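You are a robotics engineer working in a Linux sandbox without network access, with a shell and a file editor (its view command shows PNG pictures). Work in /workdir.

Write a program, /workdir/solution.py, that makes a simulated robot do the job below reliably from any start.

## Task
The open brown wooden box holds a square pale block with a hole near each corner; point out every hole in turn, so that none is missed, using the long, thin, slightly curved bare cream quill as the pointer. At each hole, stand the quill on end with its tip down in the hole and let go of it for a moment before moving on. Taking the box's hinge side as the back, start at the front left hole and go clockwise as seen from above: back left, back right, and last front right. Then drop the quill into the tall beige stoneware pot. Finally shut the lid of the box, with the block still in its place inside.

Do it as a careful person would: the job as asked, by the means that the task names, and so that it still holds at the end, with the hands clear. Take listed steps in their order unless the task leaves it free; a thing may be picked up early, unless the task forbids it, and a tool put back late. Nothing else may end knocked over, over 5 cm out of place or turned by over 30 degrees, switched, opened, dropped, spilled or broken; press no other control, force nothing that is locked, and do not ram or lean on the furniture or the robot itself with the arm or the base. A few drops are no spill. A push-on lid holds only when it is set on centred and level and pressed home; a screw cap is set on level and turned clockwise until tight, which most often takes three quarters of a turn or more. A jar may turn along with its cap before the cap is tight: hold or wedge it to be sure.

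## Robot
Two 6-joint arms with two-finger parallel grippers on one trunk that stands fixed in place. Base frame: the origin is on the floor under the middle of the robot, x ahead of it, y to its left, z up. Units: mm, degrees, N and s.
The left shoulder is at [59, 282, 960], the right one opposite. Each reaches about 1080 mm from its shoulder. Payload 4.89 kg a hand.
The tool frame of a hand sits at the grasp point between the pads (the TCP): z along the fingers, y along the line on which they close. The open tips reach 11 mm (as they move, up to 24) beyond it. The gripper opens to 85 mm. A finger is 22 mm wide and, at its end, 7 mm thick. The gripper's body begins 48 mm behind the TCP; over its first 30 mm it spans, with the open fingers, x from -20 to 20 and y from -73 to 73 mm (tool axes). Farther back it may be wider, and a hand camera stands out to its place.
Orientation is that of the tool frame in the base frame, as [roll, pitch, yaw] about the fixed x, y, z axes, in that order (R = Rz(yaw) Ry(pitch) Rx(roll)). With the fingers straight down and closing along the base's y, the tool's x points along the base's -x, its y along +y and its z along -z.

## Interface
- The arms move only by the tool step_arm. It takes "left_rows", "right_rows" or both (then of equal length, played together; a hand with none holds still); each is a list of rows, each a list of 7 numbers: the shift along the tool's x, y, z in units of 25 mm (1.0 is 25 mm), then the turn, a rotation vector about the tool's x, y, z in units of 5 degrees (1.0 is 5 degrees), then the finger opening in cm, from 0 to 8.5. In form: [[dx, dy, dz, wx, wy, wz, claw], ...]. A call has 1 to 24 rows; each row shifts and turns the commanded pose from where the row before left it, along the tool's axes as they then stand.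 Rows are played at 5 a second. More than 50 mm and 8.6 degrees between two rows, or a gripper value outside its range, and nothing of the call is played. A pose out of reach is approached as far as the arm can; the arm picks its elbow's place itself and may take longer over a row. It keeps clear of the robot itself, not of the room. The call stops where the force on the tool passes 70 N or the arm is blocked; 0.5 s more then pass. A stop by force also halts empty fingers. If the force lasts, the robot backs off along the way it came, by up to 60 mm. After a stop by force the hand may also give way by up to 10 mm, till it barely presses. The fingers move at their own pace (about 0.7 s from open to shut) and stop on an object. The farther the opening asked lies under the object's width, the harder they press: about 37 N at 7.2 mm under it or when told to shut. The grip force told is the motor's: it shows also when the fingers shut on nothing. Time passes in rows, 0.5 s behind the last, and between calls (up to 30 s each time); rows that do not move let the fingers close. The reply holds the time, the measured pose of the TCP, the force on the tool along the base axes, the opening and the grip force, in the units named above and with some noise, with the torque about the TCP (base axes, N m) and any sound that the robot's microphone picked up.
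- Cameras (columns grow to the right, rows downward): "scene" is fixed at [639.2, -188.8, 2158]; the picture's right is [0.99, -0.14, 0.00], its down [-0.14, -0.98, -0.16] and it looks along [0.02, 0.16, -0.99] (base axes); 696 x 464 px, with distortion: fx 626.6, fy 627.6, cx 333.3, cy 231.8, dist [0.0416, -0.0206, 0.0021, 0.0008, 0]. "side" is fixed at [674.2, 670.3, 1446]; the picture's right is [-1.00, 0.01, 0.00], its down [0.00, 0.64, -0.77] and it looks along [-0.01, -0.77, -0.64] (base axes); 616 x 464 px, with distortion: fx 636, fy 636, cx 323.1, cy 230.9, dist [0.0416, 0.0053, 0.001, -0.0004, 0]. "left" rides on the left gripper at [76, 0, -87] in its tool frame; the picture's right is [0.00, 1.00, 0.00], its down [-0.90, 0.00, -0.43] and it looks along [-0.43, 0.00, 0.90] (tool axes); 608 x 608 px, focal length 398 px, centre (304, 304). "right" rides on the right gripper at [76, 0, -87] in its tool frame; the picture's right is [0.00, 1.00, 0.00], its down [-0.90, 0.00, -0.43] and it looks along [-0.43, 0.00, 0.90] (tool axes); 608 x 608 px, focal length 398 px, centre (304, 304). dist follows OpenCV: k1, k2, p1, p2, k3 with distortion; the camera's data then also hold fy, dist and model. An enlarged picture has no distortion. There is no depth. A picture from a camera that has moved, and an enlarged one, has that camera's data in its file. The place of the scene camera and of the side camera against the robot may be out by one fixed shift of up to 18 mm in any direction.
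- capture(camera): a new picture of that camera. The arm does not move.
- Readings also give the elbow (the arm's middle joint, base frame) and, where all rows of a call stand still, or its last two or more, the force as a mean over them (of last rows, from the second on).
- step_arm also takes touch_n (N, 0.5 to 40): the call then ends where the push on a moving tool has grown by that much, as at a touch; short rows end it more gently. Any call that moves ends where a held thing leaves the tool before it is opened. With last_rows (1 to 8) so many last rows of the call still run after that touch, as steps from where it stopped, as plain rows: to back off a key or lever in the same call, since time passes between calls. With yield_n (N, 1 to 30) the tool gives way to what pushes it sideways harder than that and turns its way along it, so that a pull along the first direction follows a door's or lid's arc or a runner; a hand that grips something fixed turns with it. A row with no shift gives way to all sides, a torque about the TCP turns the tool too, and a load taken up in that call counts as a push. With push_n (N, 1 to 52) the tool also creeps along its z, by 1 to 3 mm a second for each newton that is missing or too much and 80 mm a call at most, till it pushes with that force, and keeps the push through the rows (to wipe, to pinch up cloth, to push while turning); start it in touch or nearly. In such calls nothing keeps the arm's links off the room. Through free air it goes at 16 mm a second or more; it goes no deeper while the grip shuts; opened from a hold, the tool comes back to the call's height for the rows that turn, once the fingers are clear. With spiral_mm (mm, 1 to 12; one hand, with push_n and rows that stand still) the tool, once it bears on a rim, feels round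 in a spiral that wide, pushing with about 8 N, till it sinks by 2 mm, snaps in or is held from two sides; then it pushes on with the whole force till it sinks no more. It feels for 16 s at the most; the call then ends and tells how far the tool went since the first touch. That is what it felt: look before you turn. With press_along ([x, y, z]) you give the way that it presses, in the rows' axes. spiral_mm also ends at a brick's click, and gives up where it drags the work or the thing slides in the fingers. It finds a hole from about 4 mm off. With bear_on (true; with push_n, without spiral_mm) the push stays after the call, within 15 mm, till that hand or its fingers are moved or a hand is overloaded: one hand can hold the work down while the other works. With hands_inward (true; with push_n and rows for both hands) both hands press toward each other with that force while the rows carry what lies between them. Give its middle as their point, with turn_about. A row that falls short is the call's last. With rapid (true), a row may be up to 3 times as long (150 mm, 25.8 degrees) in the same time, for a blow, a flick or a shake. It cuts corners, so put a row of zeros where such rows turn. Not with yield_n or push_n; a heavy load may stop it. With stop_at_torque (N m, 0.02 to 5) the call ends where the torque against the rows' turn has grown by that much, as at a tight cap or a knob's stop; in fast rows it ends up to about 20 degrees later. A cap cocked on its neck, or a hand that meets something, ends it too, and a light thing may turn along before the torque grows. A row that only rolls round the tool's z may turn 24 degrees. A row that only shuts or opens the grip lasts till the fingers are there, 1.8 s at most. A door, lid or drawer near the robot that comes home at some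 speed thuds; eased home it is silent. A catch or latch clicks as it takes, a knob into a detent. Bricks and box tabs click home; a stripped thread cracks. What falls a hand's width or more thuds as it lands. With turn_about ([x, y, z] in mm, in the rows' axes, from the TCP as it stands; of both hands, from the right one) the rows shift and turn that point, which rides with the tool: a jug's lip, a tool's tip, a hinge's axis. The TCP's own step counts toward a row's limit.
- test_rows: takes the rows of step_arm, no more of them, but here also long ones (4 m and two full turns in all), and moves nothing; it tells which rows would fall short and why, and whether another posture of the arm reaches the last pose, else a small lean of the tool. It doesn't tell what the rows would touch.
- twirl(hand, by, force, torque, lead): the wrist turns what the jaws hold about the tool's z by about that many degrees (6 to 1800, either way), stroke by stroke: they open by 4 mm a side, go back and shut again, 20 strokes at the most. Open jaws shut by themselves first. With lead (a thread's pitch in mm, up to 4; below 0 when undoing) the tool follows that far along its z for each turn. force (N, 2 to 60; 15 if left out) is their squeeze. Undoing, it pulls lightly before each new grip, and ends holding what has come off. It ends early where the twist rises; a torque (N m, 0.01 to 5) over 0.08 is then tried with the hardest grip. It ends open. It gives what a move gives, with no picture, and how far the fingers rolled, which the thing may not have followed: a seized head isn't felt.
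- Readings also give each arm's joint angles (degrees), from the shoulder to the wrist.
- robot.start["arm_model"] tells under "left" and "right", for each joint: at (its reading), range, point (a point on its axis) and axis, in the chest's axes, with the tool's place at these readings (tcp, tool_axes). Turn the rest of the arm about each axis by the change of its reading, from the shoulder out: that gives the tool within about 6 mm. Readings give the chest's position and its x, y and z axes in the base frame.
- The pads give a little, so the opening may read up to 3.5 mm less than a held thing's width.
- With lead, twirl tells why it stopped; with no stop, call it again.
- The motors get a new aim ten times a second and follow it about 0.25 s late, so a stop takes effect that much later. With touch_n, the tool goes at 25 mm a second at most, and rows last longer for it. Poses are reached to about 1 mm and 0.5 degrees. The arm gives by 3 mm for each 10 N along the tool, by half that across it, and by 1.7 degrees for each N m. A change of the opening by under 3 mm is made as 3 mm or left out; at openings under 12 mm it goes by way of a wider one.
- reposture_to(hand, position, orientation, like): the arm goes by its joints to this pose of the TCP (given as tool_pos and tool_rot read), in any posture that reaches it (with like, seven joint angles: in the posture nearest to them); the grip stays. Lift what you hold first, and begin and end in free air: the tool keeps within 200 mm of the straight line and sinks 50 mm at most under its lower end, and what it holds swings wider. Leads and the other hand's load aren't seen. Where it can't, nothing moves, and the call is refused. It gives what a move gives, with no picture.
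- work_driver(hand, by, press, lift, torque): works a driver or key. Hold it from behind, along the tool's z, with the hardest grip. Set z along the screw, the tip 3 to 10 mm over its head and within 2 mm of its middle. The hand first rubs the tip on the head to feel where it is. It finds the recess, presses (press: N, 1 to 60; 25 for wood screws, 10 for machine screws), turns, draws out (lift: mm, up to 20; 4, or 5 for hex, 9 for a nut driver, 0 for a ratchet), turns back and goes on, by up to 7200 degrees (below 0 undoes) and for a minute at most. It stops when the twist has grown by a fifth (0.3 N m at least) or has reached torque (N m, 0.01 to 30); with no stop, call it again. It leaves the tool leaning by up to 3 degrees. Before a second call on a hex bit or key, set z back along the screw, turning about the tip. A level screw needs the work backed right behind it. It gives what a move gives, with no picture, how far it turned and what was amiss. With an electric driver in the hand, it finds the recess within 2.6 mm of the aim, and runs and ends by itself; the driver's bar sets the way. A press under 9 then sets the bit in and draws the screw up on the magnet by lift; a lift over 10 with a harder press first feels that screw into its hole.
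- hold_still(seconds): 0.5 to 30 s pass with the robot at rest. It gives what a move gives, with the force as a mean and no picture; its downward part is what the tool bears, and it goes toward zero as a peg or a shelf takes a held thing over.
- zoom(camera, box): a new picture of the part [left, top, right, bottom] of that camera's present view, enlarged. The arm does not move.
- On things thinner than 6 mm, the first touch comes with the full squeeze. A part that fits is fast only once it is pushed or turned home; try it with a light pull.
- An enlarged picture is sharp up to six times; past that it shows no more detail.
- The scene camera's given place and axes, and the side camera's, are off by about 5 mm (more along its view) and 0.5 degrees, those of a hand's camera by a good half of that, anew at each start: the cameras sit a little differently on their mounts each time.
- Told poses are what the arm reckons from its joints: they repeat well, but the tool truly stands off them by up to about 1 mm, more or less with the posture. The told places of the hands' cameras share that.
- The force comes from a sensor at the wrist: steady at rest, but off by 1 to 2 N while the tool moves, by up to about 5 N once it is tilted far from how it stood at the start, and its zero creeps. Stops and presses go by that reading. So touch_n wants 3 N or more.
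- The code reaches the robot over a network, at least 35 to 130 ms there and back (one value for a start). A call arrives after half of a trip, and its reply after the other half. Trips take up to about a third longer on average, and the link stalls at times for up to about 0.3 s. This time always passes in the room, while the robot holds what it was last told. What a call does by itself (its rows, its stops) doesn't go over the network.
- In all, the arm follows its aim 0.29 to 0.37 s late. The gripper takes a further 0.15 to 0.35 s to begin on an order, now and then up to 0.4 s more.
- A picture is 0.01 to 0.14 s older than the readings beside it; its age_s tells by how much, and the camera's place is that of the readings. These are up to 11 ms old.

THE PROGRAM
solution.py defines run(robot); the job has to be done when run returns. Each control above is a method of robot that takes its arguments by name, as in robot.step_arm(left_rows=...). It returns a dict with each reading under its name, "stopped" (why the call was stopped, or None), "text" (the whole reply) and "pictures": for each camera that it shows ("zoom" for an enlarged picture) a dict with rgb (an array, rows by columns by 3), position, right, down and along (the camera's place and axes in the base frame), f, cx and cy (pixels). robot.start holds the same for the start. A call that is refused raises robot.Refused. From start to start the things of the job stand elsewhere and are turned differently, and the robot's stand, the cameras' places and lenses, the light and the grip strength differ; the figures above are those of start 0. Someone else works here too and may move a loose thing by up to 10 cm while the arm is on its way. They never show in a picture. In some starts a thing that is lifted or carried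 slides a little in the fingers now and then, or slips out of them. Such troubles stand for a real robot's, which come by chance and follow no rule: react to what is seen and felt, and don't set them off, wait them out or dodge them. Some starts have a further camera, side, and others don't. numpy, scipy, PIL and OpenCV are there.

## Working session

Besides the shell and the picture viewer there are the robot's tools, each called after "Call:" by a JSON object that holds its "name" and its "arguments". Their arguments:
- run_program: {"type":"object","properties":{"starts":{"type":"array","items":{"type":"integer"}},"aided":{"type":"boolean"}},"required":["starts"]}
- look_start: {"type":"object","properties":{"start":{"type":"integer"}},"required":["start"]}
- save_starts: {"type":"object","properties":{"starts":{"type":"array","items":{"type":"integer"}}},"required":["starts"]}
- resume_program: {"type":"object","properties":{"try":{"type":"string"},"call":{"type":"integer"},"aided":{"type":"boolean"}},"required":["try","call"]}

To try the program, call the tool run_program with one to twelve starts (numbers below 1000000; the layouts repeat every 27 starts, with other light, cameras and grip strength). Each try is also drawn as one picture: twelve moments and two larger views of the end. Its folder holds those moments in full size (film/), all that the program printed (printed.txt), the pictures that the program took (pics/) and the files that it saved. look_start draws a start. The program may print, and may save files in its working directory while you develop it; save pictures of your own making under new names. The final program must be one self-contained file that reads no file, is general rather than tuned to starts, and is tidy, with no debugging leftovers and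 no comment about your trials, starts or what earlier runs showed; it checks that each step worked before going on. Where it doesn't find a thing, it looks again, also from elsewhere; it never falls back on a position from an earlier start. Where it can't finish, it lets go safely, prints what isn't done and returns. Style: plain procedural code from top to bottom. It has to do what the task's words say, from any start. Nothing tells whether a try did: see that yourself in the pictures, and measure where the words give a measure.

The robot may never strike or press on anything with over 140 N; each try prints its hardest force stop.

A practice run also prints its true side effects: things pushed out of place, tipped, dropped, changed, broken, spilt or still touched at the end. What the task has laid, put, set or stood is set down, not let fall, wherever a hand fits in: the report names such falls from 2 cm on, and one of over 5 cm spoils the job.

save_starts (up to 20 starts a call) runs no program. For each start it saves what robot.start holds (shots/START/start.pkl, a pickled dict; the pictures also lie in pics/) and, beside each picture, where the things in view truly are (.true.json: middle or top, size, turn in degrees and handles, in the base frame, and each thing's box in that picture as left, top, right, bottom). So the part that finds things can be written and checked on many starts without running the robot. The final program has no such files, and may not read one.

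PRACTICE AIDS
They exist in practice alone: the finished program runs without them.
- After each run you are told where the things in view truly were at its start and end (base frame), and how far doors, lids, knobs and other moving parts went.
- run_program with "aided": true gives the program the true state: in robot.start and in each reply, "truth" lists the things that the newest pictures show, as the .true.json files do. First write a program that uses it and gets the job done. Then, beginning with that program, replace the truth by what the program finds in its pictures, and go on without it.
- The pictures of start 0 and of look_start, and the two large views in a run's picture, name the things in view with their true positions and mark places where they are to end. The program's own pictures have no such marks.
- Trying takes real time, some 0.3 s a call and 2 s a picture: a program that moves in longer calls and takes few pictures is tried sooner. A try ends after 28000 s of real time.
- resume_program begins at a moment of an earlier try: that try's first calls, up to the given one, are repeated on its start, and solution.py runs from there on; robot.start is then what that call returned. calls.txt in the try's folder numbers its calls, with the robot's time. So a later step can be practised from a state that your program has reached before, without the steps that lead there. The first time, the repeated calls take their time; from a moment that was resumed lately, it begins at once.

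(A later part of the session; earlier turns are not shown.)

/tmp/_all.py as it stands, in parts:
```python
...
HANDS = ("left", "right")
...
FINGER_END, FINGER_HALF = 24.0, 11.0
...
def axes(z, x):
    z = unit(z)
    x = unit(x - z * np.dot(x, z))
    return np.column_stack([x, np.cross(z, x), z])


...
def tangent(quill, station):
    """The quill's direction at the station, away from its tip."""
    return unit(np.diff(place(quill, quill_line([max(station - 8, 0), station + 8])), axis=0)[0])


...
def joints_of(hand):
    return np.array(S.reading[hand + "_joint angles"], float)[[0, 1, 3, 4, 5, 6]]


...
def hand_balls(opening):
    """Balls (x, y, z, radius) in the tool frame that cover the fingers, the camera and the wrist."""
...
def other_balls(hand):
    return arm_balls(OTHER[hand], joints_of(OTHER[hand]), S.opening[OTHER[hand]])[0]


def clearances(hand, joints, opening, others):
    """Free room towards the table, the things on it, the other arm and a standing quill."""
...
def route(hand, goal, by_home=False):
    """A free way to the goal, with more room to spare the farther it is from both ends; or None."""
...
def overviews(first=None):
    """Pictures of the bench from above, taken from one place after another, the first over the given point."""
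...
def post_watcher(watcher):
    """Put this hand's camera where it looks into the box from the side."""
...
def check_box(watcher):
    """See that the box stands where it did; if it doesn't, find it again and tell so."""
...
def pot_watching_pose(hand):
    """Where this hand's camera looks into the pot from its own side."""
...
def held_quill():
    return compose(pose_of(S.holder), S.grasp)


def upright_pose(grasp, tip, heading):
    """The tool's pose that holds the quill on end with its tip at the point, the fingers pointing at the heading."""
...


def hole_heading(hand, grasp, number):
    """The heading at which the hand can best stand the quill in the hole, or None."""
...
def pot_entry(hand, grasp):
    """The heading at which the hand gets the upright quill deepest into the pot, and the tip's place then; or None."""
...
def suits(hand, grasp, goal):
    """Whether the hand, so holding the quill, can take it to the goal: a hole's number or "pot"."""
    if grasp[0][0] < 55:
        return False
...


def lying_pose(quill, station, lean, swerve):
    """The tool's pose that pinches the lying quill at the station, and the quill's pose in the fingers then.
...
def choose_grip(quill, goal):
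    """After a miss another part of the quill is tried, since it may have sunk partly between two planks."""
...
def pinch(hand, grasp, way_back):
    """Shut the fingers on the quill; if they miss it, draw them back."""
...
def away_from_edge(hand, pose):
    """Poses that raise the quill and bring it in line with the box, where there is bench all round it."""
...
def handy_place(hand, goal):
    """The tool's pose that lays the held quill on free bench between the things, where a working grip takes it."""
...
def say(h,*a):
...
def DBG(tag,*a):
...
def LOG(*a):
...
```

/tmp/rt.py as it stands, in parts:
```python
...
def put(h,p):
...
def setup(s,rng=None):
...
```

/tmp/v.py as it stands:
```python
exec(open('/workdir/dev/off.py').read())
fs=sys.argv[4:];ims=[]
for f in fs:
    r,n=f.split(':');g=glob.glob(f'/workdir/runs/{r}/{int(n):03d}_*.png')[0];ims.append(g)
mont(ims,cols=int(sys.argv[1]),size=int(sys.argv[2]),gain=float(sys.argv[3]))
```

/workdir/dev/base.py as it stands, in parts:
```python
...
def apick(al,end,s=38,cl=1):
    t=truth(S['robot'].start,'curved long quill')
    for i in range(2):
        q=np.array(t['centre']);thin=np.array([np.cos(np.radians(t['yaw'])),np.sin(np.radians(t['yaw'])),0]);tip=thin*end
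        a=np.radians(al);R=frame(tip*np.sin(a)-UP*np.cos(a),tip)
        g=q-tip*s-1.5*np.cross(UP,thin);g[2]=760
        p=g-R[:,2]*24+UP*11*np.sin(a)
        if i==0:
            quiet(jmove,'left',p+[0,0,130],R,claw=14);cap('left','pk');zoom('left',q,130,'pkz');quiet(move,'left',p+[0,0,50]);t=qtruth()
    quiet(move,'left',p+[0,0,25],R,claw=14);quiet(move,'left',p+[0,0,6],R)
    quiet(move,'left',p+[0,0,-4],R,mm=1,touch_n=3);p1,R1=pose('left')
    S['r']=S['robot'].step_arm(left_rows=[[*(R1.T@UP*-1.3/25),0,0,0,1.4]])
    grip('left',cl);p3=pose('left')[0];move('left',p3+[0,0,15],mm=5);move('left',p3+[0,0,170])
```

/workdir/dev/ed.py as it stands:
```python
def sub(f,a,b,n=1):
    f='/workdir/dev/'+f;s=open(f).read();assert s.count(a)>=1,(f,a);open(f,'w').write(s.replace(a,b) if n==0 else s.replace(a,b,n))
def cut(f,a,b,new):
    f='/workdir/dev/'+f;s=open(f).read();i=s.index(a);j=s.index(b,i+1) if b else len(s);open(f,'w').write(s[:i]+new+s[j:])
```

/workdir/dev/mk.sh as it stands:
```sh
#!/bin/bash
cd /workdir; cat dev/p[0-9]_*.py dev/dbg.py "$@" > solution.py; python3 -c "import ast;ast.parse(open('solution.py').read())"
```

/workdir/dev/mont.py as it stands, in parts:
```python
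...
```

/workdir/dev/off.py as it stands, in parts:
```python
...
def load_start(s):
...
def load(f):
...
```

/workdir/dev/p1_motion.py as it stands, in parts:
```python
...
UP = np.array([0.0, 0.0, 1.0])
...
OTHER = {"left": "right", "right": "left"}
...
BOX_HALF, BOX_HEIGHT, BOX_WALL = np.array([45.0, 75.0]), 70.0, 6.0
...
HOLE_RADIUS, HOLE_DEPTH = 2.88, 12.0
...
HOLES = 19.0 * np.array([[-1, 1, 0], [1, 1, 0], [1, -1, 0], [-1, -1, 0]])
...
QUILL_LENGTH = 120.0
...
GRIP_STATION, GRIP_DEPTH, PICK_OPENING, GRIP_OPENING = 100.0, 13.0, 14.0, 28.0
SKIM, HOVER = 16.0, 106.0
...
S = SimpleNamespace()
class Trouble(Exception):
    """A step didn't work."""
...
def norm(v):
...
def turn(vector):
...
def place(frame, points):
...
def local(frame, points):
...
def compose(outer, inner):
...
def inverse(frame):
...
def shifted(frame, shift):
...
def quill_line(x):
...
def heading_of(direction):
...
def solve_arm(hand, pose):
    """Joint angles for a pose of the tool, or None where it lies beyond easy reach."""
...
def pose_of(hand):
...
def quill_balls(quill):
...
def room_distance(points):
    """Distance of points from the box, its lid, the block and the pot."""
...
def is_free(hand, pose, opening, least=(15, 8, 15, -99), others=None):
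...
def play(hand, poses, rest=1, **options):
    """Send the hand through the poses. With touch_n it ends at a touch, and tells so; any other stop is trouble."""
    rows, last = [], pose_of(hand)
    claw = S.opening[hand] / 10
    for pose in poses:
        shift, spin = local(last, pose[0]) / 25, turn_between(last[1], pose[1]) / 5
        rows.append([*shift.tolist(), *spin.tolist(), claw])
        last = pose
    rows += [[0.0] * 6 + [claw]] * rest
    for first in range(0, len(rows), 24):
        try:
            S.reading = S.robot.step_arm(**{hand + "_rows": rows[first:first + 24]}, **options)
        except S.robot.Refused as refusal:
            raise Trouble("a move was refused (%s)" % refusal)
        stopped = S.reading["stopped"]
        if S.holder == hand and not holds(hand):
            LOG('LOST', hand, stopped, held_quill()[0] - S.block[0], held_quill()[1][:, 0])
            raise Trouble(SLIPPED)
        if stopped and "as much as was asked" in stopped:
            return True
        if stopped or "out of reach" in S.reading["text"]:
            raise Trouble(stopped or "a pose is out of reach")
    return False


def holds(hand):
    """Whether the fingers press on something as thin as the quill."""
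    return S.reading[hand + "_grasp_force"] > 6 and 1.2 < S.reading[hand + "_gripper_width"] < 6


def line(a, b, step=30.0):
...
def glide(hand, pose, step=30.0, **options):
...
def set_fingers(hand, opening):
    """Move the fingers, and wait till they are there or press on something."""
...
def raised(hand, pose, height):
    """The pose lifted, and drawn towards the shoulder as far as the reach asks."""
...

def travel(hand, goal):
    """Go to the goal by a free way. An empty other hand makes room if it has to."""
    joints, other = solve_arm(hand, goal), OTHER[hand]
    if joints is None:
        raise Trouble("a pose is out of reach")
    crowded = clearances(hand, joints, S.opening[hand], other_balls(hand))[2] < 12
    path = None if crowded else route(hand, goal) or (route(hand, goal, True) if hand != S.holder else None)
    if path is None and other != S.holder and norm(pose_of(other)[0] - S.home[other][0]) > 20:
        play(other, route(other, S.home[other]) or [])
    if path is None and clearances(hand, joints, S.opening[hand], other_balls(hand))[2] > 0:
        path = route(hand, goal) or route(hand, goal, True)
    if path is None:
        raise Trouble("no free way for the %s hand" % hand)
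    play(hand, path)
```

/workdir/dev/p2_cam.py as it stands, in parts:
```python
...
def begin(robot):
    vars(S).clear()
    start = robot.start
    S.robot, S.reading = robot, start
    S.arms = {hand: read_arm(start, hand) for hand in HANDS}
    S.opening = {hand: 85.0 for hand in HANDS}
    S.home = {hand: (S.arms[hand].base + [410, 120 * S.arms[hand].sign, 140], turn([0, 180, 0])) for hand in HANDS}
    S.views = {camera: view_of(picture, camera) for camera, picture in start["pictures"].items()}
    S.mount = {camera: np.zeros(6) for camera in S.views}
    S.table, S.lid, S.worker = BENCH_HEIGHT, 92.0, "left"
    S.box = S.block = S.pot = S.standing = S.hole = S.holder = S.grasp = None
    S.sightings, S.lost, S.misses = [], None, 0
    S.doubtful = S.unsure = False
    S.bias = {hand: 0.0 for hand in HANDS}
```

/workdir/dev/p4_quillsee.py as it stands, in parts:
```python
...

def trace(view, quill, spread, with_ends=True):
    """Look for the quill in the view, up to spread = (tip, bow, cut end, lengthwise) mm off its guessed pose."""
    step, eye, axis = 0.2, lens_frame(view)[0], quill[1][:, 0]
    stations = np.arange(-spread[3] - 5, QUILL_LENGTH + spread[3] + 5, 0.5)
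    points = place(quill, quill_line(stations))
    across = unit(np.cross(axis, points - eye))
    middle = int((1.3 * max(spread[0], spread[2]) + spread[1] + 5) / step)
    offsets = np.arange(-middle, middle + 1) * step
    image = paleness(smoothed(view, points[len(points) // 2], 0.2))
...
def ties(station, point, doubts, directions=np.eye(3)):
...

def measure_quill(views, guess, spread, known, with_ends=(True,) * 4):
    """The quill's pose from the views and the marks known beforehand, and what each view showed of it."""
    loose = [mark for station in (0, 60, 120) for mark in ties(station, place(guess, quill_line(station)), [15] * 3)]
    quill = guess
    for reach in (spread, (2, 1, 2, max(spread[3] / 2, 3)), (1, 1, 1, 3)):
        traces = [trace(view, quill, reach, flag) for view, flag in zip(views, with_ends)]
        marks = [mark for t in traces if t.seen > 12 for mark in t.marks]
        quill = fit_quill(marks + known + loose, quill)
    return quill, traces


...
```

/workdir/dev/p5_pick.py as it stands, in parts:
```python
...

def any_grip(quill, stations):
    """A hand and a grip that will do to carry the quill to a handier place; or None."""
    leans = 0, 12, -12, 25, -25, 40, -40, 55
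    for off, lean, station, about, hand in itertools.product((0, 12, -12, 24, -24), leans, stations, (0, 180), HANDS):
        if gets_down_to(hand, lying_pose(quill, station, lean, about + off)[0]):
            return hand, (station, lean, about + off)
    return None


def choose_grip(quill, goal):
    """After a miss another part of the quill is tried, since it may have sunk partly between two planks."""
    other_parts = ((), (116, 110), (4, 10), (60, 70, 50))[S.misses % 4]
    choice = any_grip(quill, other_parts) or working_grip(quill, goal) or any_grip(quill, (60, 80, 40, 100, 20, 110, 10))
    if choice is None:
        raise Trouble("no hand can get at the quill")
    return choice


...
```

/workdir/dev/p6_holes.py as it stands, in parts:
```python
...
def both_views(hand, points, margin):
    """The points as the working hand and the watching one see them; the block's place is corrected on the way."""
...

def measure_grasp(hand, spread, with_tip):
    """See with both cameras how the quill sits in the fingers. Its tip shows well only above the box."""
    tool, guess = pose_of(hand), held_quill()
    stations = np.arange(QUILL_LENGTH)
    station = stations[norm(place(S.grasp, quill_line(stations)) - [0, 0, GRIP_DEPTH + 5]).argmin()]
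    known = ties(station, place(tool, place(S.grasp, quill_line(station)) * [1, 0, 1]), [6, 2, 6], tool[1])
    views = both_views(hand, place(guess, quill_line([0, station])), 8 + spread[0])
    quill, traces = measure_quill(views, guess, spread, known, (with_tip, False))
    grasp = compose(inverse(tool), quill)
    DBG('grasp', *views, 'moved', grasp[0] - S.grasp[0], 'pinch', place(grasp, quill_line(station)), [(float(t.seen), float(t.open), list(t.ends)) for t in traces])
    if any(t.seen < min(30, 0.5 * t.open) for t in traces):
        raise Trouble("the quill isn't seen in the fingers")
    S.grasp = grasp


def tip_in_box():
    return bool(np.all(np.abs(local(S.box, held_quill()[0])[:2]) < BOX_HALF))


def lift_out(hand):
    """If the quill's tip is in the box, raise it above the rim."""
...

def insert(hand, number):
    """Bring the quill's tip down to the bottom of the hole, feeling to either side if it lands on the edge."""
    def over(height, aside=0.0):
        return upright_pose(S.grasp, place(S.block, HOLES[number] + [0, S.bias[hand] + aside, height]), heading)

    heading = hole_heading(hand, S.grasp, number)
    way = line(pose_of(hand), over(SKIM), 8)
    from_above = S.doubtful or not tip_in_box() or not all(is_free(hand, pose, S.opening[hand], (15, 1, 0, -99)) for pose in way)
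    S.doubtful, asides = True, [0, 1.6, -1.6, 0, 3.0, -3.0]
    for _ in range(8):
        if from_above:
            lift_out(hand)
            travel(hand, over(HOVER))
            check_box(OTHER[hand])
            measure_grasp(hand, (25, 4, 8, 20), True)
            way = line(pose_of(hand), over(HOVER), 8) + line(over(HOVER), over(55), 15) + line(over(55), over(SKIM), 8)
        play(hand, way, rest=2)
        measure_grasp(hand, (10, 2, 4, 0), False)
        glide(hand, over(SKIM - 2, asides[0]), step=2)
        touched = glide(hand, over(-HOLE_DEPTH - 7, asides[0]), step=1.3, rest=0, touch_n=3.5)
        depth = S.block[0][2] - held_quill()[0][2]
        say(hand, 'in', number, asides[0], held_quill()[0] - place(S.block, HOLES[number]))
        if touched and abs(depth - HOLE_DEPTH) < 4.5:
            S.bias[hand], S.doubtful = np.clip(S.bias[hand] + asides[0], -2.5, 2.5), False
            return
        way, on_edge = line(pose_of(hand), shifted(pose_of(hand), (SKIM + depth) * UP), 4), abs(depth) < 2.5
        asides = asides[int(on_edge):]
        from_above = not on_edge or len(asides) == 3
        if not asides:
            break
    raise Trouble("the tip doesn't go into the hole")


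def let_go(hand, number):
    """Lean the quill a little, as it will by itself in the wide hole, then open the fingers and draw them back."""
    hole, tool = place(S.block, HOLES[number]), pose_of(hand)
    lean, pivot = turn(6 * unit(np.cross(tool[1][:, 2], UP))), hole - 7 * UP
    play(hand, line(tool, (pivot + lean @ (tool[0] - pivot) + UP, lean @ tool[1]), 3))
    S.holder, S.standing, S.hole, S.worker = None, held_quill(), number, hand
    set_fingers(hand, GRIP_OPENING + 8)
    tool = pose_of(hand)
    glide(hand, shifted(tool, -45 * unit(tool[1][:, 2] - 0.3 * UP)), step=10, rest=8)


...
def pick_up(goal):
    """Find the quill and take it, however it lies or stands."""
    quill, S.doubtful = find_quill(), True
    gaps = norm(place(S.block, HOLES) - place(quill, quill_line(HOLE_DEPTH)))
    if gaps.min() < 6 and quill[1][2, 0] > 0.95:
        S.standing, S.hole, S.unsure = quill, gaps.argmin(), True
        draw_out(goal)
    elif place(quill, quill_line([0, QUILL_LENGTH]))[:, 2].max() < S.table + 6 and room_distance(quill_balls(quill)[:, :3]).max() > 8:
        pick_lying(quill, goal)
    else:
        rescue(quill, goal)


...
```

```bash
cd /workdir/dev; python3 - <<'E'
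from ed import *
sub('p1_motion.py','''    rows += [[0.0] * 6 + [claw]] * rest
''','''    rows += [[0.0] * 6 + [claw]] * rest
    force = np.array(S.reading[hand + "_force"])
''')
sub('p1_motion.py','''            raise Trouble(stopped or "a pose is out of reach")
''','''            raise Trouble(stopped or "a pose is out of reach")
        if norm(S.reading[hand + "_force"] - force) > options.get("touch_n", np.inf):
            return True
''')
sub('p4_quillsee.py','with_ends=(True,) * 4):','with_ends=True):')
sub('p4_quillsee.py','traces = [trace(view, quill, reach, flag) for view, flag in zip(views, with_ends)]','traces = [trace(view, quill, reach, with_ends) for view in views]')
cut('p6_holes.py','def measure_grasp','def tip_in_box','''def slide_grasp(distance):
    """Take the quill to sit this much farther back in the fingers."""
    S.grasp = shifted(S.grasp, distance * S.grasp[1][:, 0])


def measure_grasp(hand, spread, with_tip):
    """See with both cameras how the quill sits in the fingers.

    Its tip shows only above the box, and it counts as slid lengthwise only as far as both cameras agree.
    """
    tool, guess = pose_of(hand), held_quill()
    stations = np.arange(QUILL_LENGTH)
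    station = stations[norm(place(S.grasp, quill_line(stations)) - [0, 0, GRIP_DEPTH + 5]).argmin()]
    pinched = place(tool, place(S.grasp, quill_line(station)) * [1, 0, 1])
    known = ties(station, pinched, [6, 2, 6], tool[1]) + [(station, pinched, guess[1][:, 0], 1.0)]
    views = both_views(hand, place(guess, quill_line([0, station])), 8 + spread[0])
    quill, traces = measure_quill(views, guess, spread, known, False)
    DBG('grasp', *views, 'moved', compose(inverse(tool), quill)[0] - S.grasp[0], 'pinch', local(tool, place(quill, quill_line(station))), [(float(t.seen), float(t.open)) for t in traces])
    if any(t.seen < min(30, 0.5 * t.open) for t in traces):
        raise Trouble("the quill isn't seen in the fingers")
    S.grasp = compose(inverse(tool), quill)
    if with_tip:
        tips = [trace(view, quill, (1, 1, 1, 20)).ends.get(0.0, quill[0]) for view in views]
        slide_grasp(np.median([0, *local(quill, tips)[:, 0]]))
        LOG('tips', local(quill, tips)[:, 0])


''')
cut('p6_holes.py','def insert','def let_go','''def insert(hand, number):
    """Bring the quill's tip down to the bottom of the hole, feeling to either side if it lands on the edge."""
    def over(height, aside=0.0):
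        return upright_pose(S.grasp, place(S.block, HOLES[number] + [0, S.bias[hand] + aside, height]), heading)

    def sound(aside):
        """Lower the tip till it touches; tells how far under the block's top it then seems to be."""
        glide(hand, over(SKIM - 2, aside), step=2)
        glide(hand, over(-HOLE_DEPTH - 7, aside), step=1.4, rest=0, touch_n=3.5)
        say(hand, 'in', number, aside, held_quill()[0] - place(S.block, HOLES[number]))
        return S.block[0][2] - held_quill()[0][2]

    def back_up():
        glide(hand, shifted(pose_of(hand), (S.block[0][2] + SKIM - held_quill()[0][2]) * UP), step=4)

    heading = hole_heading(hand, S.grasp, number)
    way = line(pose_of(hand), over(SKIM), 8)
    from_above = S.doubtful or not tip_in_box() or not all(is_free(hand, pose, S.opening[hand], (15, 1, 0, -99)) for pose in way)
    S.doubtful, length_known, asides = True, True, [0, 1.6, -1.6, 0, 3.0, -3.0]
    for _ in range(8):
        if from_above:
            lift_out(hand)
            travel(hand, over(HOVER))
            check_box(OTHER[hand])
            measure_grasp(hand, (25, 4, 8, 0), True)
            way = line(pose_of(hand), over(HOVER), 8) + line(over(HOVER), over(55), 15) + line(over(55), over(SKIM), 8)
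        play(hand, way, rest=2)
        measure_grasp(hand, (10, 2, 4, 0), False)
        if not length_known:
            slide_grasp(sound(-0.5 * HOLES[number][1]))
            back_up()
        depth = sound(asides[0])
        if abs(depth - HOLE_DEPTH) < 4:
            S.bias[hand], S.doubtful = np.clip(S.bias[hand] + asides[0], -2.5, 2.5), False
            return
        on_edge = abs(depth) < 2.5
        slide_grasp(min(depth, 0))
        back_up()
        way, asides = [], asides[int(on_edge):]
        length_known = on_edge and len(asides) != 3
        from_above = not length_known
        if not asides:
            break
    raise Trouble("the tip doesn't go into the hole")


''')
E
cd /workdir; for s in 1100 1105; do grep -v "^[0-9]* \(over\|cal\|box\|ident\|fallen\|pot\)" runs/026_start$s/log.txt | cut -c1-170 | head -40; done
```

```text
82 block [829.74 199.89 783.37] -0.21 [ 2.53  0.68  1.94  0.19 -0.09 -0.1 ] [0.65 2.19 3.09 0.11 0.45 0.26]
82 done finding the box 82.2
111 done finding the pot 111.2
127 grip left (100.0, 20, 0)
142 lying 029 [ 760.09 -190.95  762.06] 76.81 116.0 116.0 [120.0, 0.0]
144 lying 030 [ 760.58 -190.26  762.06] 76.87 116.0 116.0 [120.0, 0.0]
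153 pinched | left F [-0.4, -1.1, 1.8] w 3.0 29.6
155 LOST left stopped in row 8 (left hand): the held thing left the tool; the commanded pose is now the measured one [ -78.35 -448.38   41.12] [0.23 0.97 0.  ]
155 TROUBLE point_out the quill has left the fingers
155 trouble 031
155 trouble 032
155 trouble 033
155 TRUTH ([763.0, -193.0, 762.0], 80.0, 0)
161 TROUBLE point_out no free way for the right hand
161 trouble 034
161 trouble 035
161 trouble 036
161 TRUTH ([763.0, -193.0, 762.0], 80.0, 0)
162 TROUBLE point_out no free way for the right hand
162 trouble 037
162 trouble 038
162 trouble 039
162 TRUTH ([763.0, -193.0, 762.0], 80.0, 0)
164 TROUBLE point_out no free way for the right hand
164 trouble 040
164 trouble 041
164 trouble 042
164 TRUTH ([763.0, -193.0, 762.0], 80.0, 0)
84 block [779.75 200.06 782.61] -0.08 [-1.73 -1.3   1.31  0.01 -0.21  0.08] [-1.9  -3.2  -4.01  0.18 -0.51 -0.02]
84 done finding the box 83.7
109 done finding the pot 108.6
124 grip left (100.0, 20, 0)
142 lying 026 [ 688.57 -203.96  761.3 ] -175.03 116.0 116.0 [120.0, 0.0]
144 lying 027 [ 688.11 -203.67  761.29] -174.98 116.0 116.0 [120.0, 0.0]
153 pinched | left F [1.8, 0.4, 2.1] w 2.9 38.8
161 TROUBLE point_out no free way for the left hand
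161 trouble 028
161 trouble 029
161 trouble 030
161 TRUTH ([689.0, -203.0, 830.0], -173.0, 1)
163 TROUBLE point_out no free way for the left hand
163 trouble 031
163 trouble 032
163 trouble 033
163 TRUTH ([689.0, -203.0, 830.0], -173.0, 1)
166 TROUBLE point_out no free way for the left hand
166 trouble 034
166 trouble 035
166 trouble 036
166 TRUTH ([689.0, -203.0, 830.0], -173.0, 1)
173 laid [-0.15  0.26 -0.01] [ 718.66 -204.23  761.33] | left F [1.8, 0.7, 1.1] w 2.9 38.5
177 TROUBLE travel no free way for the left hand
177 trouble 037
177 trouble 038
177 trouble 039
177 TRUTH ([719.0, -203.0, 762.0], -153.0, 0)
177 TROUBLE travel no free way for the left hand
177 trouble 040
177 trouble 041
177 trouble 042
177 TRUTH ([719.0, -203.0, 762.0], -153.0, 0)
177 TROUBLE travel no free way for the left hand
177 trouble 043
177 trouble 044
177 trouble 045
177 TRUTH ([719.0, -203.0, 762.0], -153.0, 0)
```

```bash
cd /workdir; cat > /tmp/rt4.py <<'E'
import sys;sys.path.insert(0,'/workdir/dev')
from off import *
load_start(0)
for f in ('026_start1100/034_trouble','026_start1105/028_trouble','026_start1105/037_trouble'):
    load('/workdir/runs/'+f)
    print(f,S.holder,'pot',S.pot,'box',S.box[0])
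    for h in HANDS:
        print(h,pose_of(h)[0],joints_of(h),S.home[h][0],clearances(h,joints_of(h),S.opening[h],other_balls(h)), 'home route', route(h,S.home[h]) is not None)
    for h in HANDS:
        print(h,S.arms[h].base,S.arms[h].sign, S.arms[h].limits.T)
E
python3 /tmp/rt4.py; python3 /tmp/v.py 3 500 0.8 026_start1105:028 026_start1105:029 026_start1105:030 026_start1100:034 026_start1100:035 026_start1100:036; ls runs/026_start1105/film | head -20
```

```text
026_start1100/034_trouble None pot [ 820.78 -372.44  885.17] box [829.24 199.4  760.17]
left [ 775.7 -153.6  888.7] [ 25.3  63.8  32.1 101.3  70.8 106.2] [ 470.   300.1 1099.9] [103.2  155.64   4.79 500.  ] home route False
right [ 791.4 -159.  1068.7] [ 2.3 42.4 43.3 76.6 66.1 68.3] [ 470.  -299.9 1099.9] [129.83 233.39   4.79 500.  ] home route True
left [ 60.  419.9 960. ] -1.0 [[-170.  -95.    2.  -66. -170. -175.]
 [ 170.  112.  164.  273.  170.  175.]]
right [  60.  -420.1  960. ] 1.0 [[-170.  -95.    2.  -66. -170. -175.]
 [ 170.  112.  164.  273.  170.  175.]]
026_start1105/028_trouble left pot [ 674.85 -120.19  884.41] box [779.25 200.06 759.41]
left [ 651.1 -205.9  854.3] [  41.9   54.4   57.7  124.9  104.9 -131.5] [ 470.   300.  1099.9] [ 66.42   9.93  36.27 500.  ] home route False
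right [ 469.7 -300.  1100.6] [ -2.  -11.6 106.6  95.   90.   -2. ] [ 470.  -300.  1099.9] [130.59 282.36  36.27 500.  ] home route True
left [ 60.  419.9 960. ] -1.0 [[-170.  -95.    2.  -66. -170. -175.]
 [ 170.  112.  164.  273.  170.  175.]]
right [  60.  -420.1  960. ] 1.0 [[-170.  -95.    2.  -66. -170. -175.]
 [ 170.  112.  164.  273.  170.  175.]]
026_start1105/037_trouble None pot [ 674.85 -120.19  884.41] box [779.25 200.06 759.41]
left [ 683.4 -218.   845.7] [  42.    62.9   41.   112.   108.4 -110.8] [ 470.   300.  1099.9] [ 60.73  14.96  22.79 500.  ] home route False
right [ 469.7 -300.  1100.6] [ -2.  -11.6 106.6  95.   90.   -2. ] [ 470.  -300.  1099.9] [130.59 282.36  22.79 500.  ] home route True
left [ 60.  419.9 960. ] -1.0 [[-170.  -95.    2.  -66. -170. -175.]
 [ 170.  112.  164.  273.  170.  175.]]
right [  60.  -420.1  960. ] 1.0 [[-170.  -95.    2.  -66. -170. -175.]
 [ 170.  112.  164.  273.  170.  175.]]
00_0s.png
01_15s.png
02_38s.png
03_54s.png
04_67s.png
05_81s.png
06_101s.png
07_113s.png
08_127s.png
09_144s.png
10_171s.png
11_181s.png
```

View /tmp/m.png

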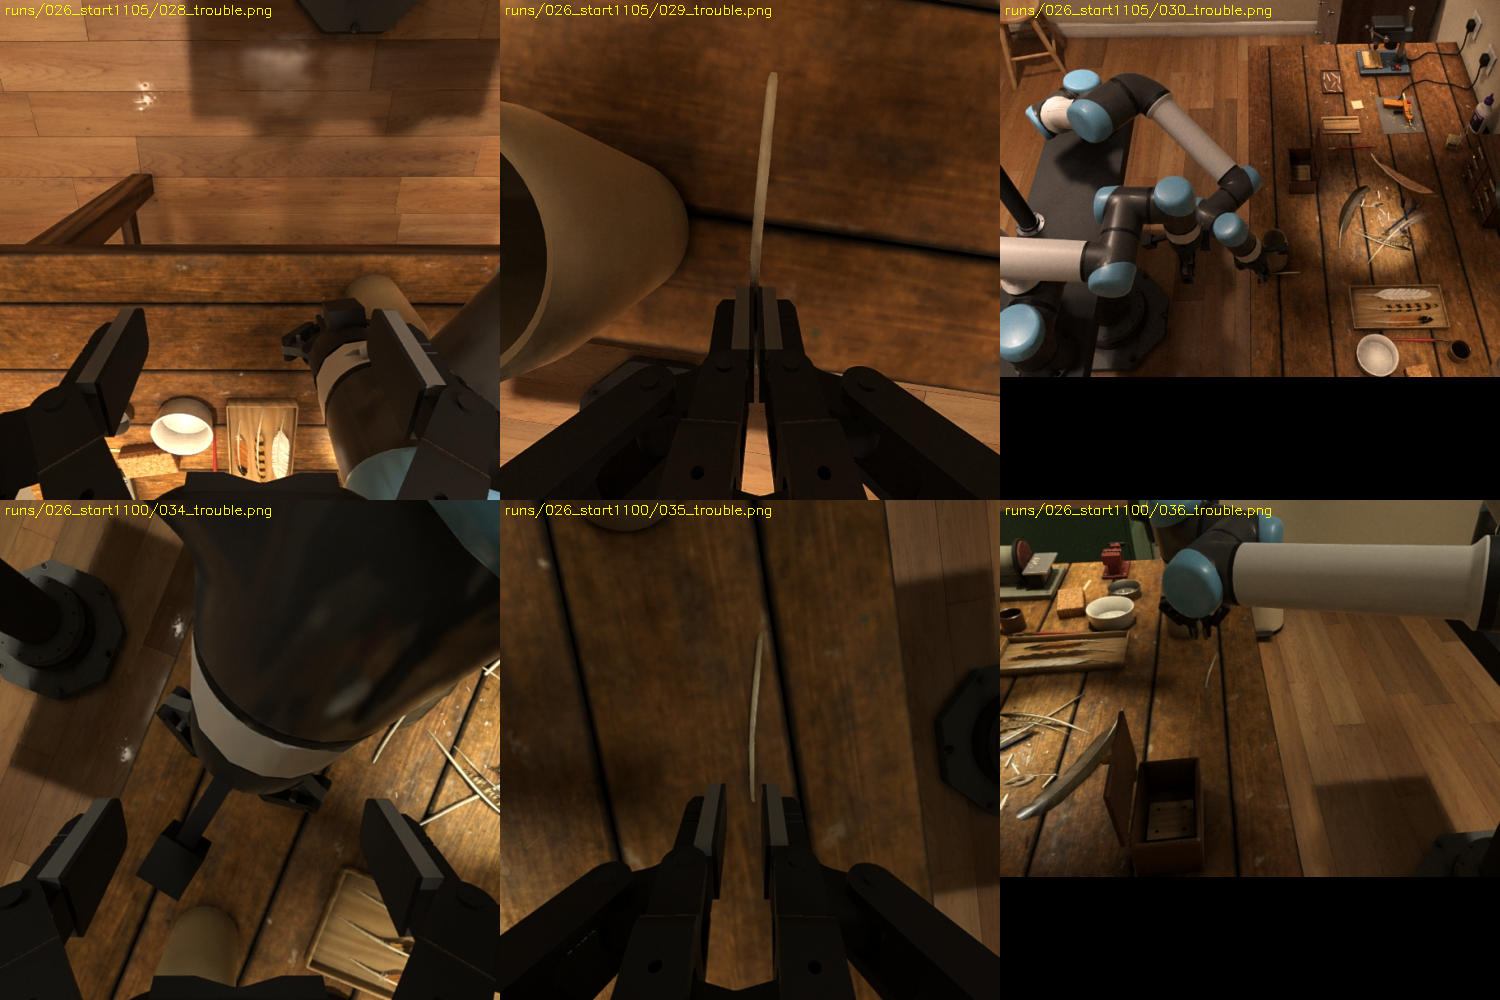

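```bash
cd /workdir; cat /tmp/rt3.py; cat /tmp/rt.py | head -60
```

```text
import sys
src=open('/tmp/rt.py').read().split("if __name__")[0];exec(src)
rng=np.random.default_rng(int(sys.argv[1]));n=0
for k in range(150):
    s=k%27;setup(s)
    while 1:
        m=np.array([S.box[0][0]+rng.uniform(-150,80),rng.uniform(-250,S.box[0][1]+120),762]);R=turn(rng.uniform(0,360)*UP);Q=(m-60*R[:,0],R);P=quill_balls(Q)[:,:3]
        room=room_distance(P)
        if room.min()>2 and norm(P[:,:2]-S.pot[:2]).min()>44 and (np.abs(local(S.box,P)[:,:2])-BOX_HALF).max(1).min()>0:break
    t0=time.time()
    try:
        g=working_grip(Q,0);w=bool(g);h,g=g or any_grip(Q)
    except Trouble as e:
        print(k,s,e,(m-S.box[0])[:2],(m-S.pot)[:2],round(heading_of(R[:,0])),room.min().round(),room.max().round(),S.box[0][:2],round(time.time()-t0,1));continue
    p,S.grasp=lying_pose(Q,*g);S.holder=h;S.opening[h]=1.;S.bench=list(quill_balls(Q)[:,0]);put(h,shifted(p,15*UP));put(h,away_from_edge(h,shifted(p,15*UP))[-1])
    try:goal=upright_pose(S.grasp,place(S.block,HOLES[0]+[0,0,HOVER]),hole_heading(h,S.grasp,0)) if w else shifted(handy_place(h,0),50*UP)
    except Trouble as e:print(k,s,e,h,g,(m-S.box[0])[:2],round(heading_of(R[:,0])),round(time.time()-t0,1));continue
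    r,x=show(h,goal)
    if x is None or x.min()<min(x[0]-5,-125) or time.time()-t0>8:print(k,s,h,g,w,r,(m-S.box[0])[:2],round(time.time()-t0,1))
exec(open('/workdir/dev/off.py').read())
import time
def put(h,p):
    S.reading=dict(S.reading);q=solve_arm(h,p);S.reading[h+'_tool_pos']=p[0];S.reading[h+'_tool_rot']=Rotation.from_matrix(p[1]).as_euler('xyz',degrees=True);S.reading[h+'_joint angles']=np.insert(q,2,0)
def setup(s,rng=None):
    d=load_start(s);T={t['name']:t for t in d['truth']}
    piv=T['chair box lid']['pivot'];c=np.array([piv[0]-47,piv[1],760.])
    S.box=(c,np.eye(3));S.block=(c+23.2*UP,np.eye(3));S.pot=np.array([*T['stoneware feather pot']['centre'][:2],885.])
    Q=qframe(T['curved long quill'])
    if rng is not None:
      for _ in range(50):
        m=place(Q,[60,0,0])+level(rng.uniform(0,360))*rng.uniform(20,100);R=turn(rng.uniform(-40,40)*UP)@Q[1];Q2=(m-60*R[:,0],R);P=quill_balls(Q2)[:,:3]
        if room_distance(P).min()>8 and P[:,0].min()>c[0]-170:Q=Q2;break
    for h in HANDS:put(h,S.home[h])
    return Q
def show(h,goal):
    t0=time.time();path=route(h,goal)
    if path is None:return 'NONE',None
    M=np.array([place(compose(p,S.grasp),[60,0,0]) for p in [pose_of(h)]+path]);x=M[:,0]-S.box[0][0]
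    return 'n%d x0 %.0f min %.0f max %.0f out%d z %.0f pot %.0f t%.1f'%(len(path),x[0],x.min(),x.max(),(x<-125).sum(),M[:,2].max()-760,norm(M[:,:2]-S.pot[:2]).min(),time.time()-t0),x
if __name__=='__main__':
  rng=np.random.default_rng(0)
  for k,s in enumerate(list(range(27))*int(sys.argv[1])):
    Q=setup(s,rng if k>26 else None);g=working_grip(Q,0)
    if g:
        h,g=g;p,S.grasp=lying_pose(Q,*g);S.holder=h;S.opening[h]=1.;put(h,shifted(p,15*UP));put(h,away_from_edge(h,shifted(p,15*UP))[-1])
        goal=upright_pose(S.grasp,place(S.block,HOLES[0]+[0,0,HOVER]),hole_heading(h,S.grasp,0));r,x=show(h,goal);kind='hole'
    else:
      try:
        h,g=any_grip(Q);p,S.grasp=lying_pose(Q,*g);S.holder=h;S.opening[h]=1.;S.bench=list(quill_balls(Q)[:,0]);put(h,shifted(p,15*UP));put(h,away_from_edge(h,shifted(p,15*UP))[-1])
        r,x=show(h,shifted(handy_place(h,0),50*UP));kind='lay'
      except Trouble as e:r,x,kind=str(e),None,'T'
    if len(sys.argv)>2 or x is None or x.min()<min(x[0]-5,-110) or x.max()>max(x[0]+5,70):print(k,s,kind,h[0],g,r)
    if kind=='hole' and x is not None:
        put(h,goal);o=OTHER[h];wp=watching_pose(o)
        if wp is None:print(k,s,'no watching pose');continue
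        c=clearances(o,solve_arm(o,wp),85,other_balls(o))[2]
        if c<15 or not(route(o,wp) or route(o,wp,True)):print(k,s,h,'watcher crowded',round(c),bool(route(o,wp)))
```

```bash
cd /workdir/dev; python3 - <<'E'
from ed import *
cut('p1_motion.py','def travel(hand, goal)',None,'''def travel(hand, goal):
    """Go to the goal by a free way. Where the arms are in each other's way, empty hands go home first."""
    joints = solve_arm(hand, goal)
    if joints is None:
        raise Trouble("a pose is out of reach")
    for mover in (OTHER[hand], hand, OTHER[hand], None):
        if clearances(hand, joints, S.opening[hand], other_balls(hand))[2] > (12 if mover else 3):
            path = route(hand, goal) or (route(hand, goal, True) if mover is None or hand != S.holder else None)
            if path is not None:
                play(hand, path)
                return
        if mover not in (None, S.holder) and norm(pose_of(mover)[0] - S.home[mover][0]) > 20:
            play(mover, route(mover, S.home[mover]) or [])
    raise Trouble("no free way for the %s hand" % hand)
''')
sub('p2_cam.py','[410, 120 * S.arms[hand].sign, 140]','[410, -60 * S.arms[hand].sign, 170]')
E
cat > /tmp/fake.py <<'E'
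import sys
exec(open('/tmp/rt.py').read().split("if __name__")[0])
class Fake:
    class Refused(Exception):pass
    def __init__(s):s.rows=0;s.minc=999
    def step_arm(s,**k):
        h='left' if 'left_rows' in k else 'right';p=pose_of(h)
        for r in k[h+'_rows']:
            assert norm(r[:3])*25<=50 and norm(r[3:6])*5<=8.6
            p=place(p,np.array(r[:3])*25),p[1]@turn(np.array(r[3:6])*5);s.rows+=1
        try:put(h,p)
        except Exception:print('IK fail');raise Trouble('ik')
        w=k[h+'_rows'][-1][6]*10
        return dict(S.reading,stopped=None,text='',**{h+'_gripper_width':max(w,3),h+'_grasp_force':20 if w<3 else 0})
def look(c):return None
def DBG(*a):pass
def LOG(*a):pass
def say(*a):pass
def carry(Q,goal):
    h,g=choose_grip(Q,goal);set_fingers(h,PICK_OPENING)
    p,grasp=lying_pose(Q,*g)
    for z in (80,14):travel(h,shifted(p,z*UP))
    glide(h,p);pinch(h,grasp,60*UP)
    clear=shifted(p,15*UP);play(h,line(pose_of(h),clear,5)+away_from_edge(h,clear));return h
if __name__=='__main__':
  rng=np.random.default_rng(int(sys.argv[1]))
  for k in range(int(sys.argv[2])):
    s=int(rng.integers(27));setup(s);S.robot=Fake()
    while 1:
        m=np.array([S.box[0][0]+rng.uniform(-150,60),rng.uniform(-290,-100) if k%2 else rng.uniform(-100,S.box[0][1]+100),762]);R=turn(rng.uniform(0,360)*UP);Q=(m-60*R[:,0],R);P=quill_balls(Q)[:,:3]
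        room=room_distance(P)
        if room.min()>12 and P[:,0].min()>625 and norm(P[:,:2]-S.pot[:2]).min()>54 and (np.abs(local(S.box,P)[:,:2])-BOX_HALF).max(1).min()>0:break
    t0=time.time();st='over'
    try:
        for n,v in zip(range(1+k%3),overviews()):pass
        st='carry';h=carry(Q,0)
        if k%4<2:
            st='slip';S.holder=None;glide(h,raised(h,pose_of(h),40));set_fingers(h,14)
            for n,v in zip(range(3),overviews(m)):pass
            st='carry2';h=carry(Q,0)
        if not suits(h,S.grasp,0):
            st='lay';pose=handy_place(h,0);travel(h,shifted(pose,50*UP));glide(h,pose);Q2=held_quill();S.holder=None;set_fingers(h,14);glide(h,shifted(pose,60*UP))
            st='over2'
            for n,v in zip(range(1),overviews()):pass
            st='carry3';h=carry(Q2,0)
        st='hover';travel(h,upright_pose(S.grasp,place(S.block,HOLES[0]+[0,0,HOVER]),hole_heading(h,S.grasp,0)))
        st='watch';post_watcher(OTHER[h])
        st='pot'
        e=pot_entry(h,S.grasp)
        if e:
            travel(h,upright_pose(S.grasp,S.pot+35*UP,e[0]));pw=pot_watching_pose(OTHER[h])
            if pw is None:print(k,s,'no pot watcher')
            else:travel(OTHER[h],pw)
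        S.holder=None;st='home'
        for h in HANDS:travel(h,S.home[h])
    except Trouble as e:
        print(k,s,st,e,m[:2].round(),'box',S.box[0][:2],'pot',S.pot[:2],round(heading_of(R[:,0])),flush=True)
  print('end')
E
nproc; cd /workdir; for i in 1 2 3 4; do (OMP_NUM_THREADS=1 timeout 550 python3 /tmp/fake.py $i 70 > /tmp/fake$i.txt 2>&1 &) ; done; sleep 240; cat /tmp/fake[1-4].txt
```

```text
2
8 21 carry no hand can get at the quill [856. 104.] box [830. 200.] pot [ 836. -124.] -176
16 1 lay there is no free place to lay the quill [732. 246.] box [830. 250.] pot [778. -77.] 76
end
end
44 1 carry no hand can get at the quill [767. 221.] box [830. 250.] pot [778. -77.] -94
end
end
```

```bash
cd /workdir; cat > /tmp/flat.py <<'E'
exec(open('/tmp/rt.py').read().split("if __name__")[0])
setup(1);rng=np.random.default_rng(0)
print(S.box)
def pose_for(Q,x,flip):
    station,slant,roll,swerve,side=x
    along=tangent(Q,station);along=turn(swerve*UP)@along
    inward = turn(roll * along) @ axes(along, np.array([0.0, 0, -1]))[:, 2]
    o = axes(inward * np.sin(np.radians(slant)) - along * np.cos(np.radians(slant)), -flip * along)
    return place(Q, quill_line(station)) - (FINGER_END - 3) * o[:, 2]+side*o[:,0], o
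def room(p,op):
    b=hand_balls(op);P=place(p,b[:,:3]);return (room_distance(P)-b[:,3]).min()
for k in range(14):
    while 1:
        m=S.block[0]+[rng.uniform(-30,30),rng.uniform(-10,10),2];R=turn((90+rng.uniform(-38,38))*UP);Q=(m-60*R[:,0],R)
        if np.all(np.abs(local(S.box,place(Q,quill_line([0,120])))[:,:2])<[37,67]):break
    out=[]
    for sw in (0,20):
        best=(-99,)
        for flip in (1,-1):
            r=optimize.differential_evolution(lambda x:-room(pose_for(Q,x,flip),10),[(4,116),(50,130),(-35,35),(-sw,sw+.01),(-6,6)],maxiter=25,popsize=8,seed=0,polish=False)
            best=max(best,(round(-r.fun,1),flip,tuple(np.round(r.x).tolist())))
        out.append(best)
    print((m-S.block[0])[:2].round(),round(heading_of(R[:,0])),out,flush=True)
E
python3 /tmp/flat.py
```

```text
(array([830., 250., 760.]), array([[1., 0., 0.],
       [0., 1., 0.],
       [0., 0., 1.]]))
[6. 5.] 93 [(np.float64(-4.8), -1, (6.0, 50.0, -0.0, 0.0, 1.0)), (np.float64(-5.0), 1, (10.0, 111.0, -29.0, 1.0, 5.0))]
[-23.   3.] 101 [(np.float64(-5.1), 1, (8.0, 99.0, -4.0, 0.0, 4.0)), (np.float64(-5.1), 1, (7.0, 63.0, 15.0, -2.0, 3.0))]
[13.  1.] 76 [(np.float64(-20.4), 1, (86.0, 93.0, 8.0, 0.0, 2.0)), (np.float64(-5.4), 1, (8.0, 87.0, 5.0, 19.0, 1.0))]
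[-1.  8.] 123 [(np.float64(-7.0), 1, (5.0, 107.0, -11.0, 0.0, 4.0)), (np.float64(-5.1), -1, (4.0, 54.0, -0.0, 20.0, 4.0))]
[-9.  1.] 76 [(np.float64(-20.3), 1, (87.0, 122.0, 7.0, 0.0, 4.0)), (np.float64(-5.8), -1, (5.0, 106.0, -5.0, -15.0, -1.0))]
[ 6. -3.] 82 [(np.float64(-20.1), -1, (86.0, 56.0, -35.0, 0.0, 5.0)), (np.float64(-4.3), 1, (7.0, 122.0, -11.0, 19.0, -2.0))]
[23. -5.] 99 [(np.float64(-4.2), 1, (10.0, 122.0, -12.0, 0.0, -5.0)), (np.float64(-4.1), -1, (10.0, 69.0, -8.0, -8.0, 4.0))]
[-10.  -7.] 86 [(np.float64(-20.8), -1, (93.0, 73.0, 19.0, 0.0, -3.0)), (np.float64(-4.2), 1, (11.0, 125.0, 34.0, 16.0, -4.0))]
[-6. -6.] 59 [(np.float64(-6.7), 1, (4.0, 76.0, 4.0, 0.0, -5.0)), (np.float64(-5.4), 1, (15.0, 124.0, -2.0, -19.0, 4.0))]
[ 5. -4.] 103 [(np.float64(-4.2), 1, (7.0, 119.0, 0.0, 0.0, -4.0)), (np.float64(-4.1), -1, (8.0, 108.0, -4.0, -10.0, -2.0))]
[-0.  1.] 112 [(np.float64(-5.7), 1, (6.0, 101.0, -23.0, 0.0, 4.0)), (np.float64(-4.9), -1, (9.0, 110.0, -26.0, -13.0, 5.0))]
[-5.  5.] 106 [(np.float64(-5.4), 1, (6.0, 68.0, -1.0, 0.0, 4.0)), (np.float64(-5.2), 1, (5.0, 80.0, 9.0, -4.0, 3.0))]
[18.  8.] 72 [(np.float64(-20.5), 1, (76.0, 92.0, 6.0, 0.0, 2.0)), (np.float64(-8.9), 1, (6.0, 102.0, -4.0, -19.0, 6.0))]
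[ 2. -1.] 123 [(np.float64(-6.1), 1, (7.0, 122.0, 2.0, 0.0, -4.0)), (np.float64(-5.1), 1, (12.0, 69.0, 3.0, 20.0, -4.0))]
```

```bash
cd /workdir; sed -i 's/np.array(\[0.0, 0, -1\]))\[:, 2\]/np.array([0.0, 0, -1]))[:, 0]/; s/round(-r.fun,1)/round(float(-r.fun),1)/' /tmp/flat.py; python3 /tmp/flat.py
```

```text
(array([830., 250., 760.]), array([[1., 0., 0.],
       [0., 1., 0.],
       [0., 0., 1.]]))
[6. 5.] 93 [(-6.1, 1, (114.0, 102.0, -32.0, 0.0, 5.0)), (-6.1, 1, (106.0, 107.0, -30.0, -15.0, -5.0))]
[-23.   3.] 101 [(-6.3, 1, (59.0, 67.0, -31.0, 0.0, 1.0)), (-6.3, -1, (59.0, 60.0, -29.0, 4.0, 1.0))]
[13.  1.] 76 [(-5.8, 1, (30.0, 113.0, -34.0, 0.0, -1.0)), (-3.3, 1, (94.0, 104.0, -14.0, -19.0, -2.0))]
[-1.  8.] 123 [(-2.4, 1, (14.0, 70.0, -16.0, 0.0, 6.0)), (-2.2, -1, (35.0, 68.0, 0.0, 9.0, -6.0))]
[-9.  1.] 76 [(-5.9, 1, (51.0, 104.0, 1.0, 0.0, -6.0)), (-5.9, 1, (116.0, 111.0, -32.0, 3.0, -4.0))]
[ 6. -3.] 82 [(-6.3, -1, (38.0, 114.0, -29.0, 0.0, -4.0)), (-6.4, 1, (42.0, 90.0, -28.0, 4.0, -3.0))]
[23. -5.] 99 [(-5.5, 1, (9.0, 75.0, -30.0, 0.0, 2.0)), (-4.3, 1, (32.0, 59.0, -14.0, 19.0, 3.0))]
[-10.  -7.] 86 [(-6.5, -1, (58.0, 99.0, -1.0, 0.0, 5.0)), (-4.3, 1, (75.0, 112.0, 8.0, -20.0, -6.0))]
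[-6. -6.] 59 [(-3.2, 1, (46.0, 100.0, 6.0, 0.0, -6.0)), (-2.0, 1, (105.0, 111.0, -3.0, -12.0, -5.0))]
[ 5. -4.] 103 [(-6.3, 1, (65.0, 72.0, -26.0, 0.0, 5.0)), (-5.7, -1, (40.0, 75.0, -5.0, 19.0, -6.0))]
[-0.  1.] 112 [(-4.8, 1, (92.0, 69.0, 6.0, 0.0, 5.0)), (-3.8, 1, (92.0, 73.0, 7.0, 5.0, 6.0))]
[-5.  5.] 106 [(-5.5, 1, (81.0, 76.0, 2.0, 0.0, 6.0)), (-4.1, -1, (31.0, 62.0, 8.0, 18.0, -6.0))]
[18.  8.] 72 [(-5.6, 1, (97.0, 113.0, -22.0, 0.0, -5.0)), (-1.7, 1, (87.0, 111.0, -13.0, -20.0, -3.0))]
[ 2. -1.] 123 [(-2.3, 1, (21.0, 72.0, -17.0, 0.0, 5.0)), (-0.8, -1, (22.0, 67.0, -12.0, 9.0, -5.0))]
```

```bash
cd /workdir/dev; python3 - <<'E'
from ed import *
sub('p6_holes.py','''    elif place(quill, quill_line([0, QUILL_LENGTH]))[:, 2].max() < S.table + 6 and room_distance(quill_balls(quill)[:, :3]).max() > 8:
''','''    elif quill_balls(quill)[:, 2].max() < S.table + 6 and any_grip(quill):
''')
sub('p5_pick.py','def any_grip(quill, stations):','def any_grip(quill, stations=(60, 80, 40, 100, 20, 110, 10)):')
sub('p5_pick.py','or any_grip(quill, (60, 80, 40, 100, 20, 110, 10))','or any_grip(quill)')
E
./mk.sh; cat sum.sh
```

```text
#!/bin/bash
# usage: sum.sh runprefix [pattern]
P=${2:-'in|TROUBLE|TRUTH|LOST|STOP|fgrip|reached|laid|noblock|knob|down'}
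for d in $(ls -d /workdir/runs/$1_start* | sort -V); do echo "== ${d##*/} $(tail -1 $d/printed.txt | cut -c1-80)"; grep -E "^[0-9]+ ($P) " $d/log.txt | sed 's/| left F/|L/;s/| right F/|R/' | python3 -c "
import sys,re
o=[]
for l in sys.stdin:
    l=l.strip();m=re.match(r'(\d+) in (\d) (\S+) \[\s*\S+\s+\S+\s+([-\d.]+)',l)
    if m:o.append(f'h{m[2]}'+('' if m[3]=='0' else '('+m[3]+')')+f':{float(m[4]):.0f}')
    else:o.append('\n   '+re.sub(r' +',' ',l)[:${3:-130}]+'\n  ')
print('  ',re.sub(r'\n\s*\n','\n',' '.join(o)).rstrip())"; done
```

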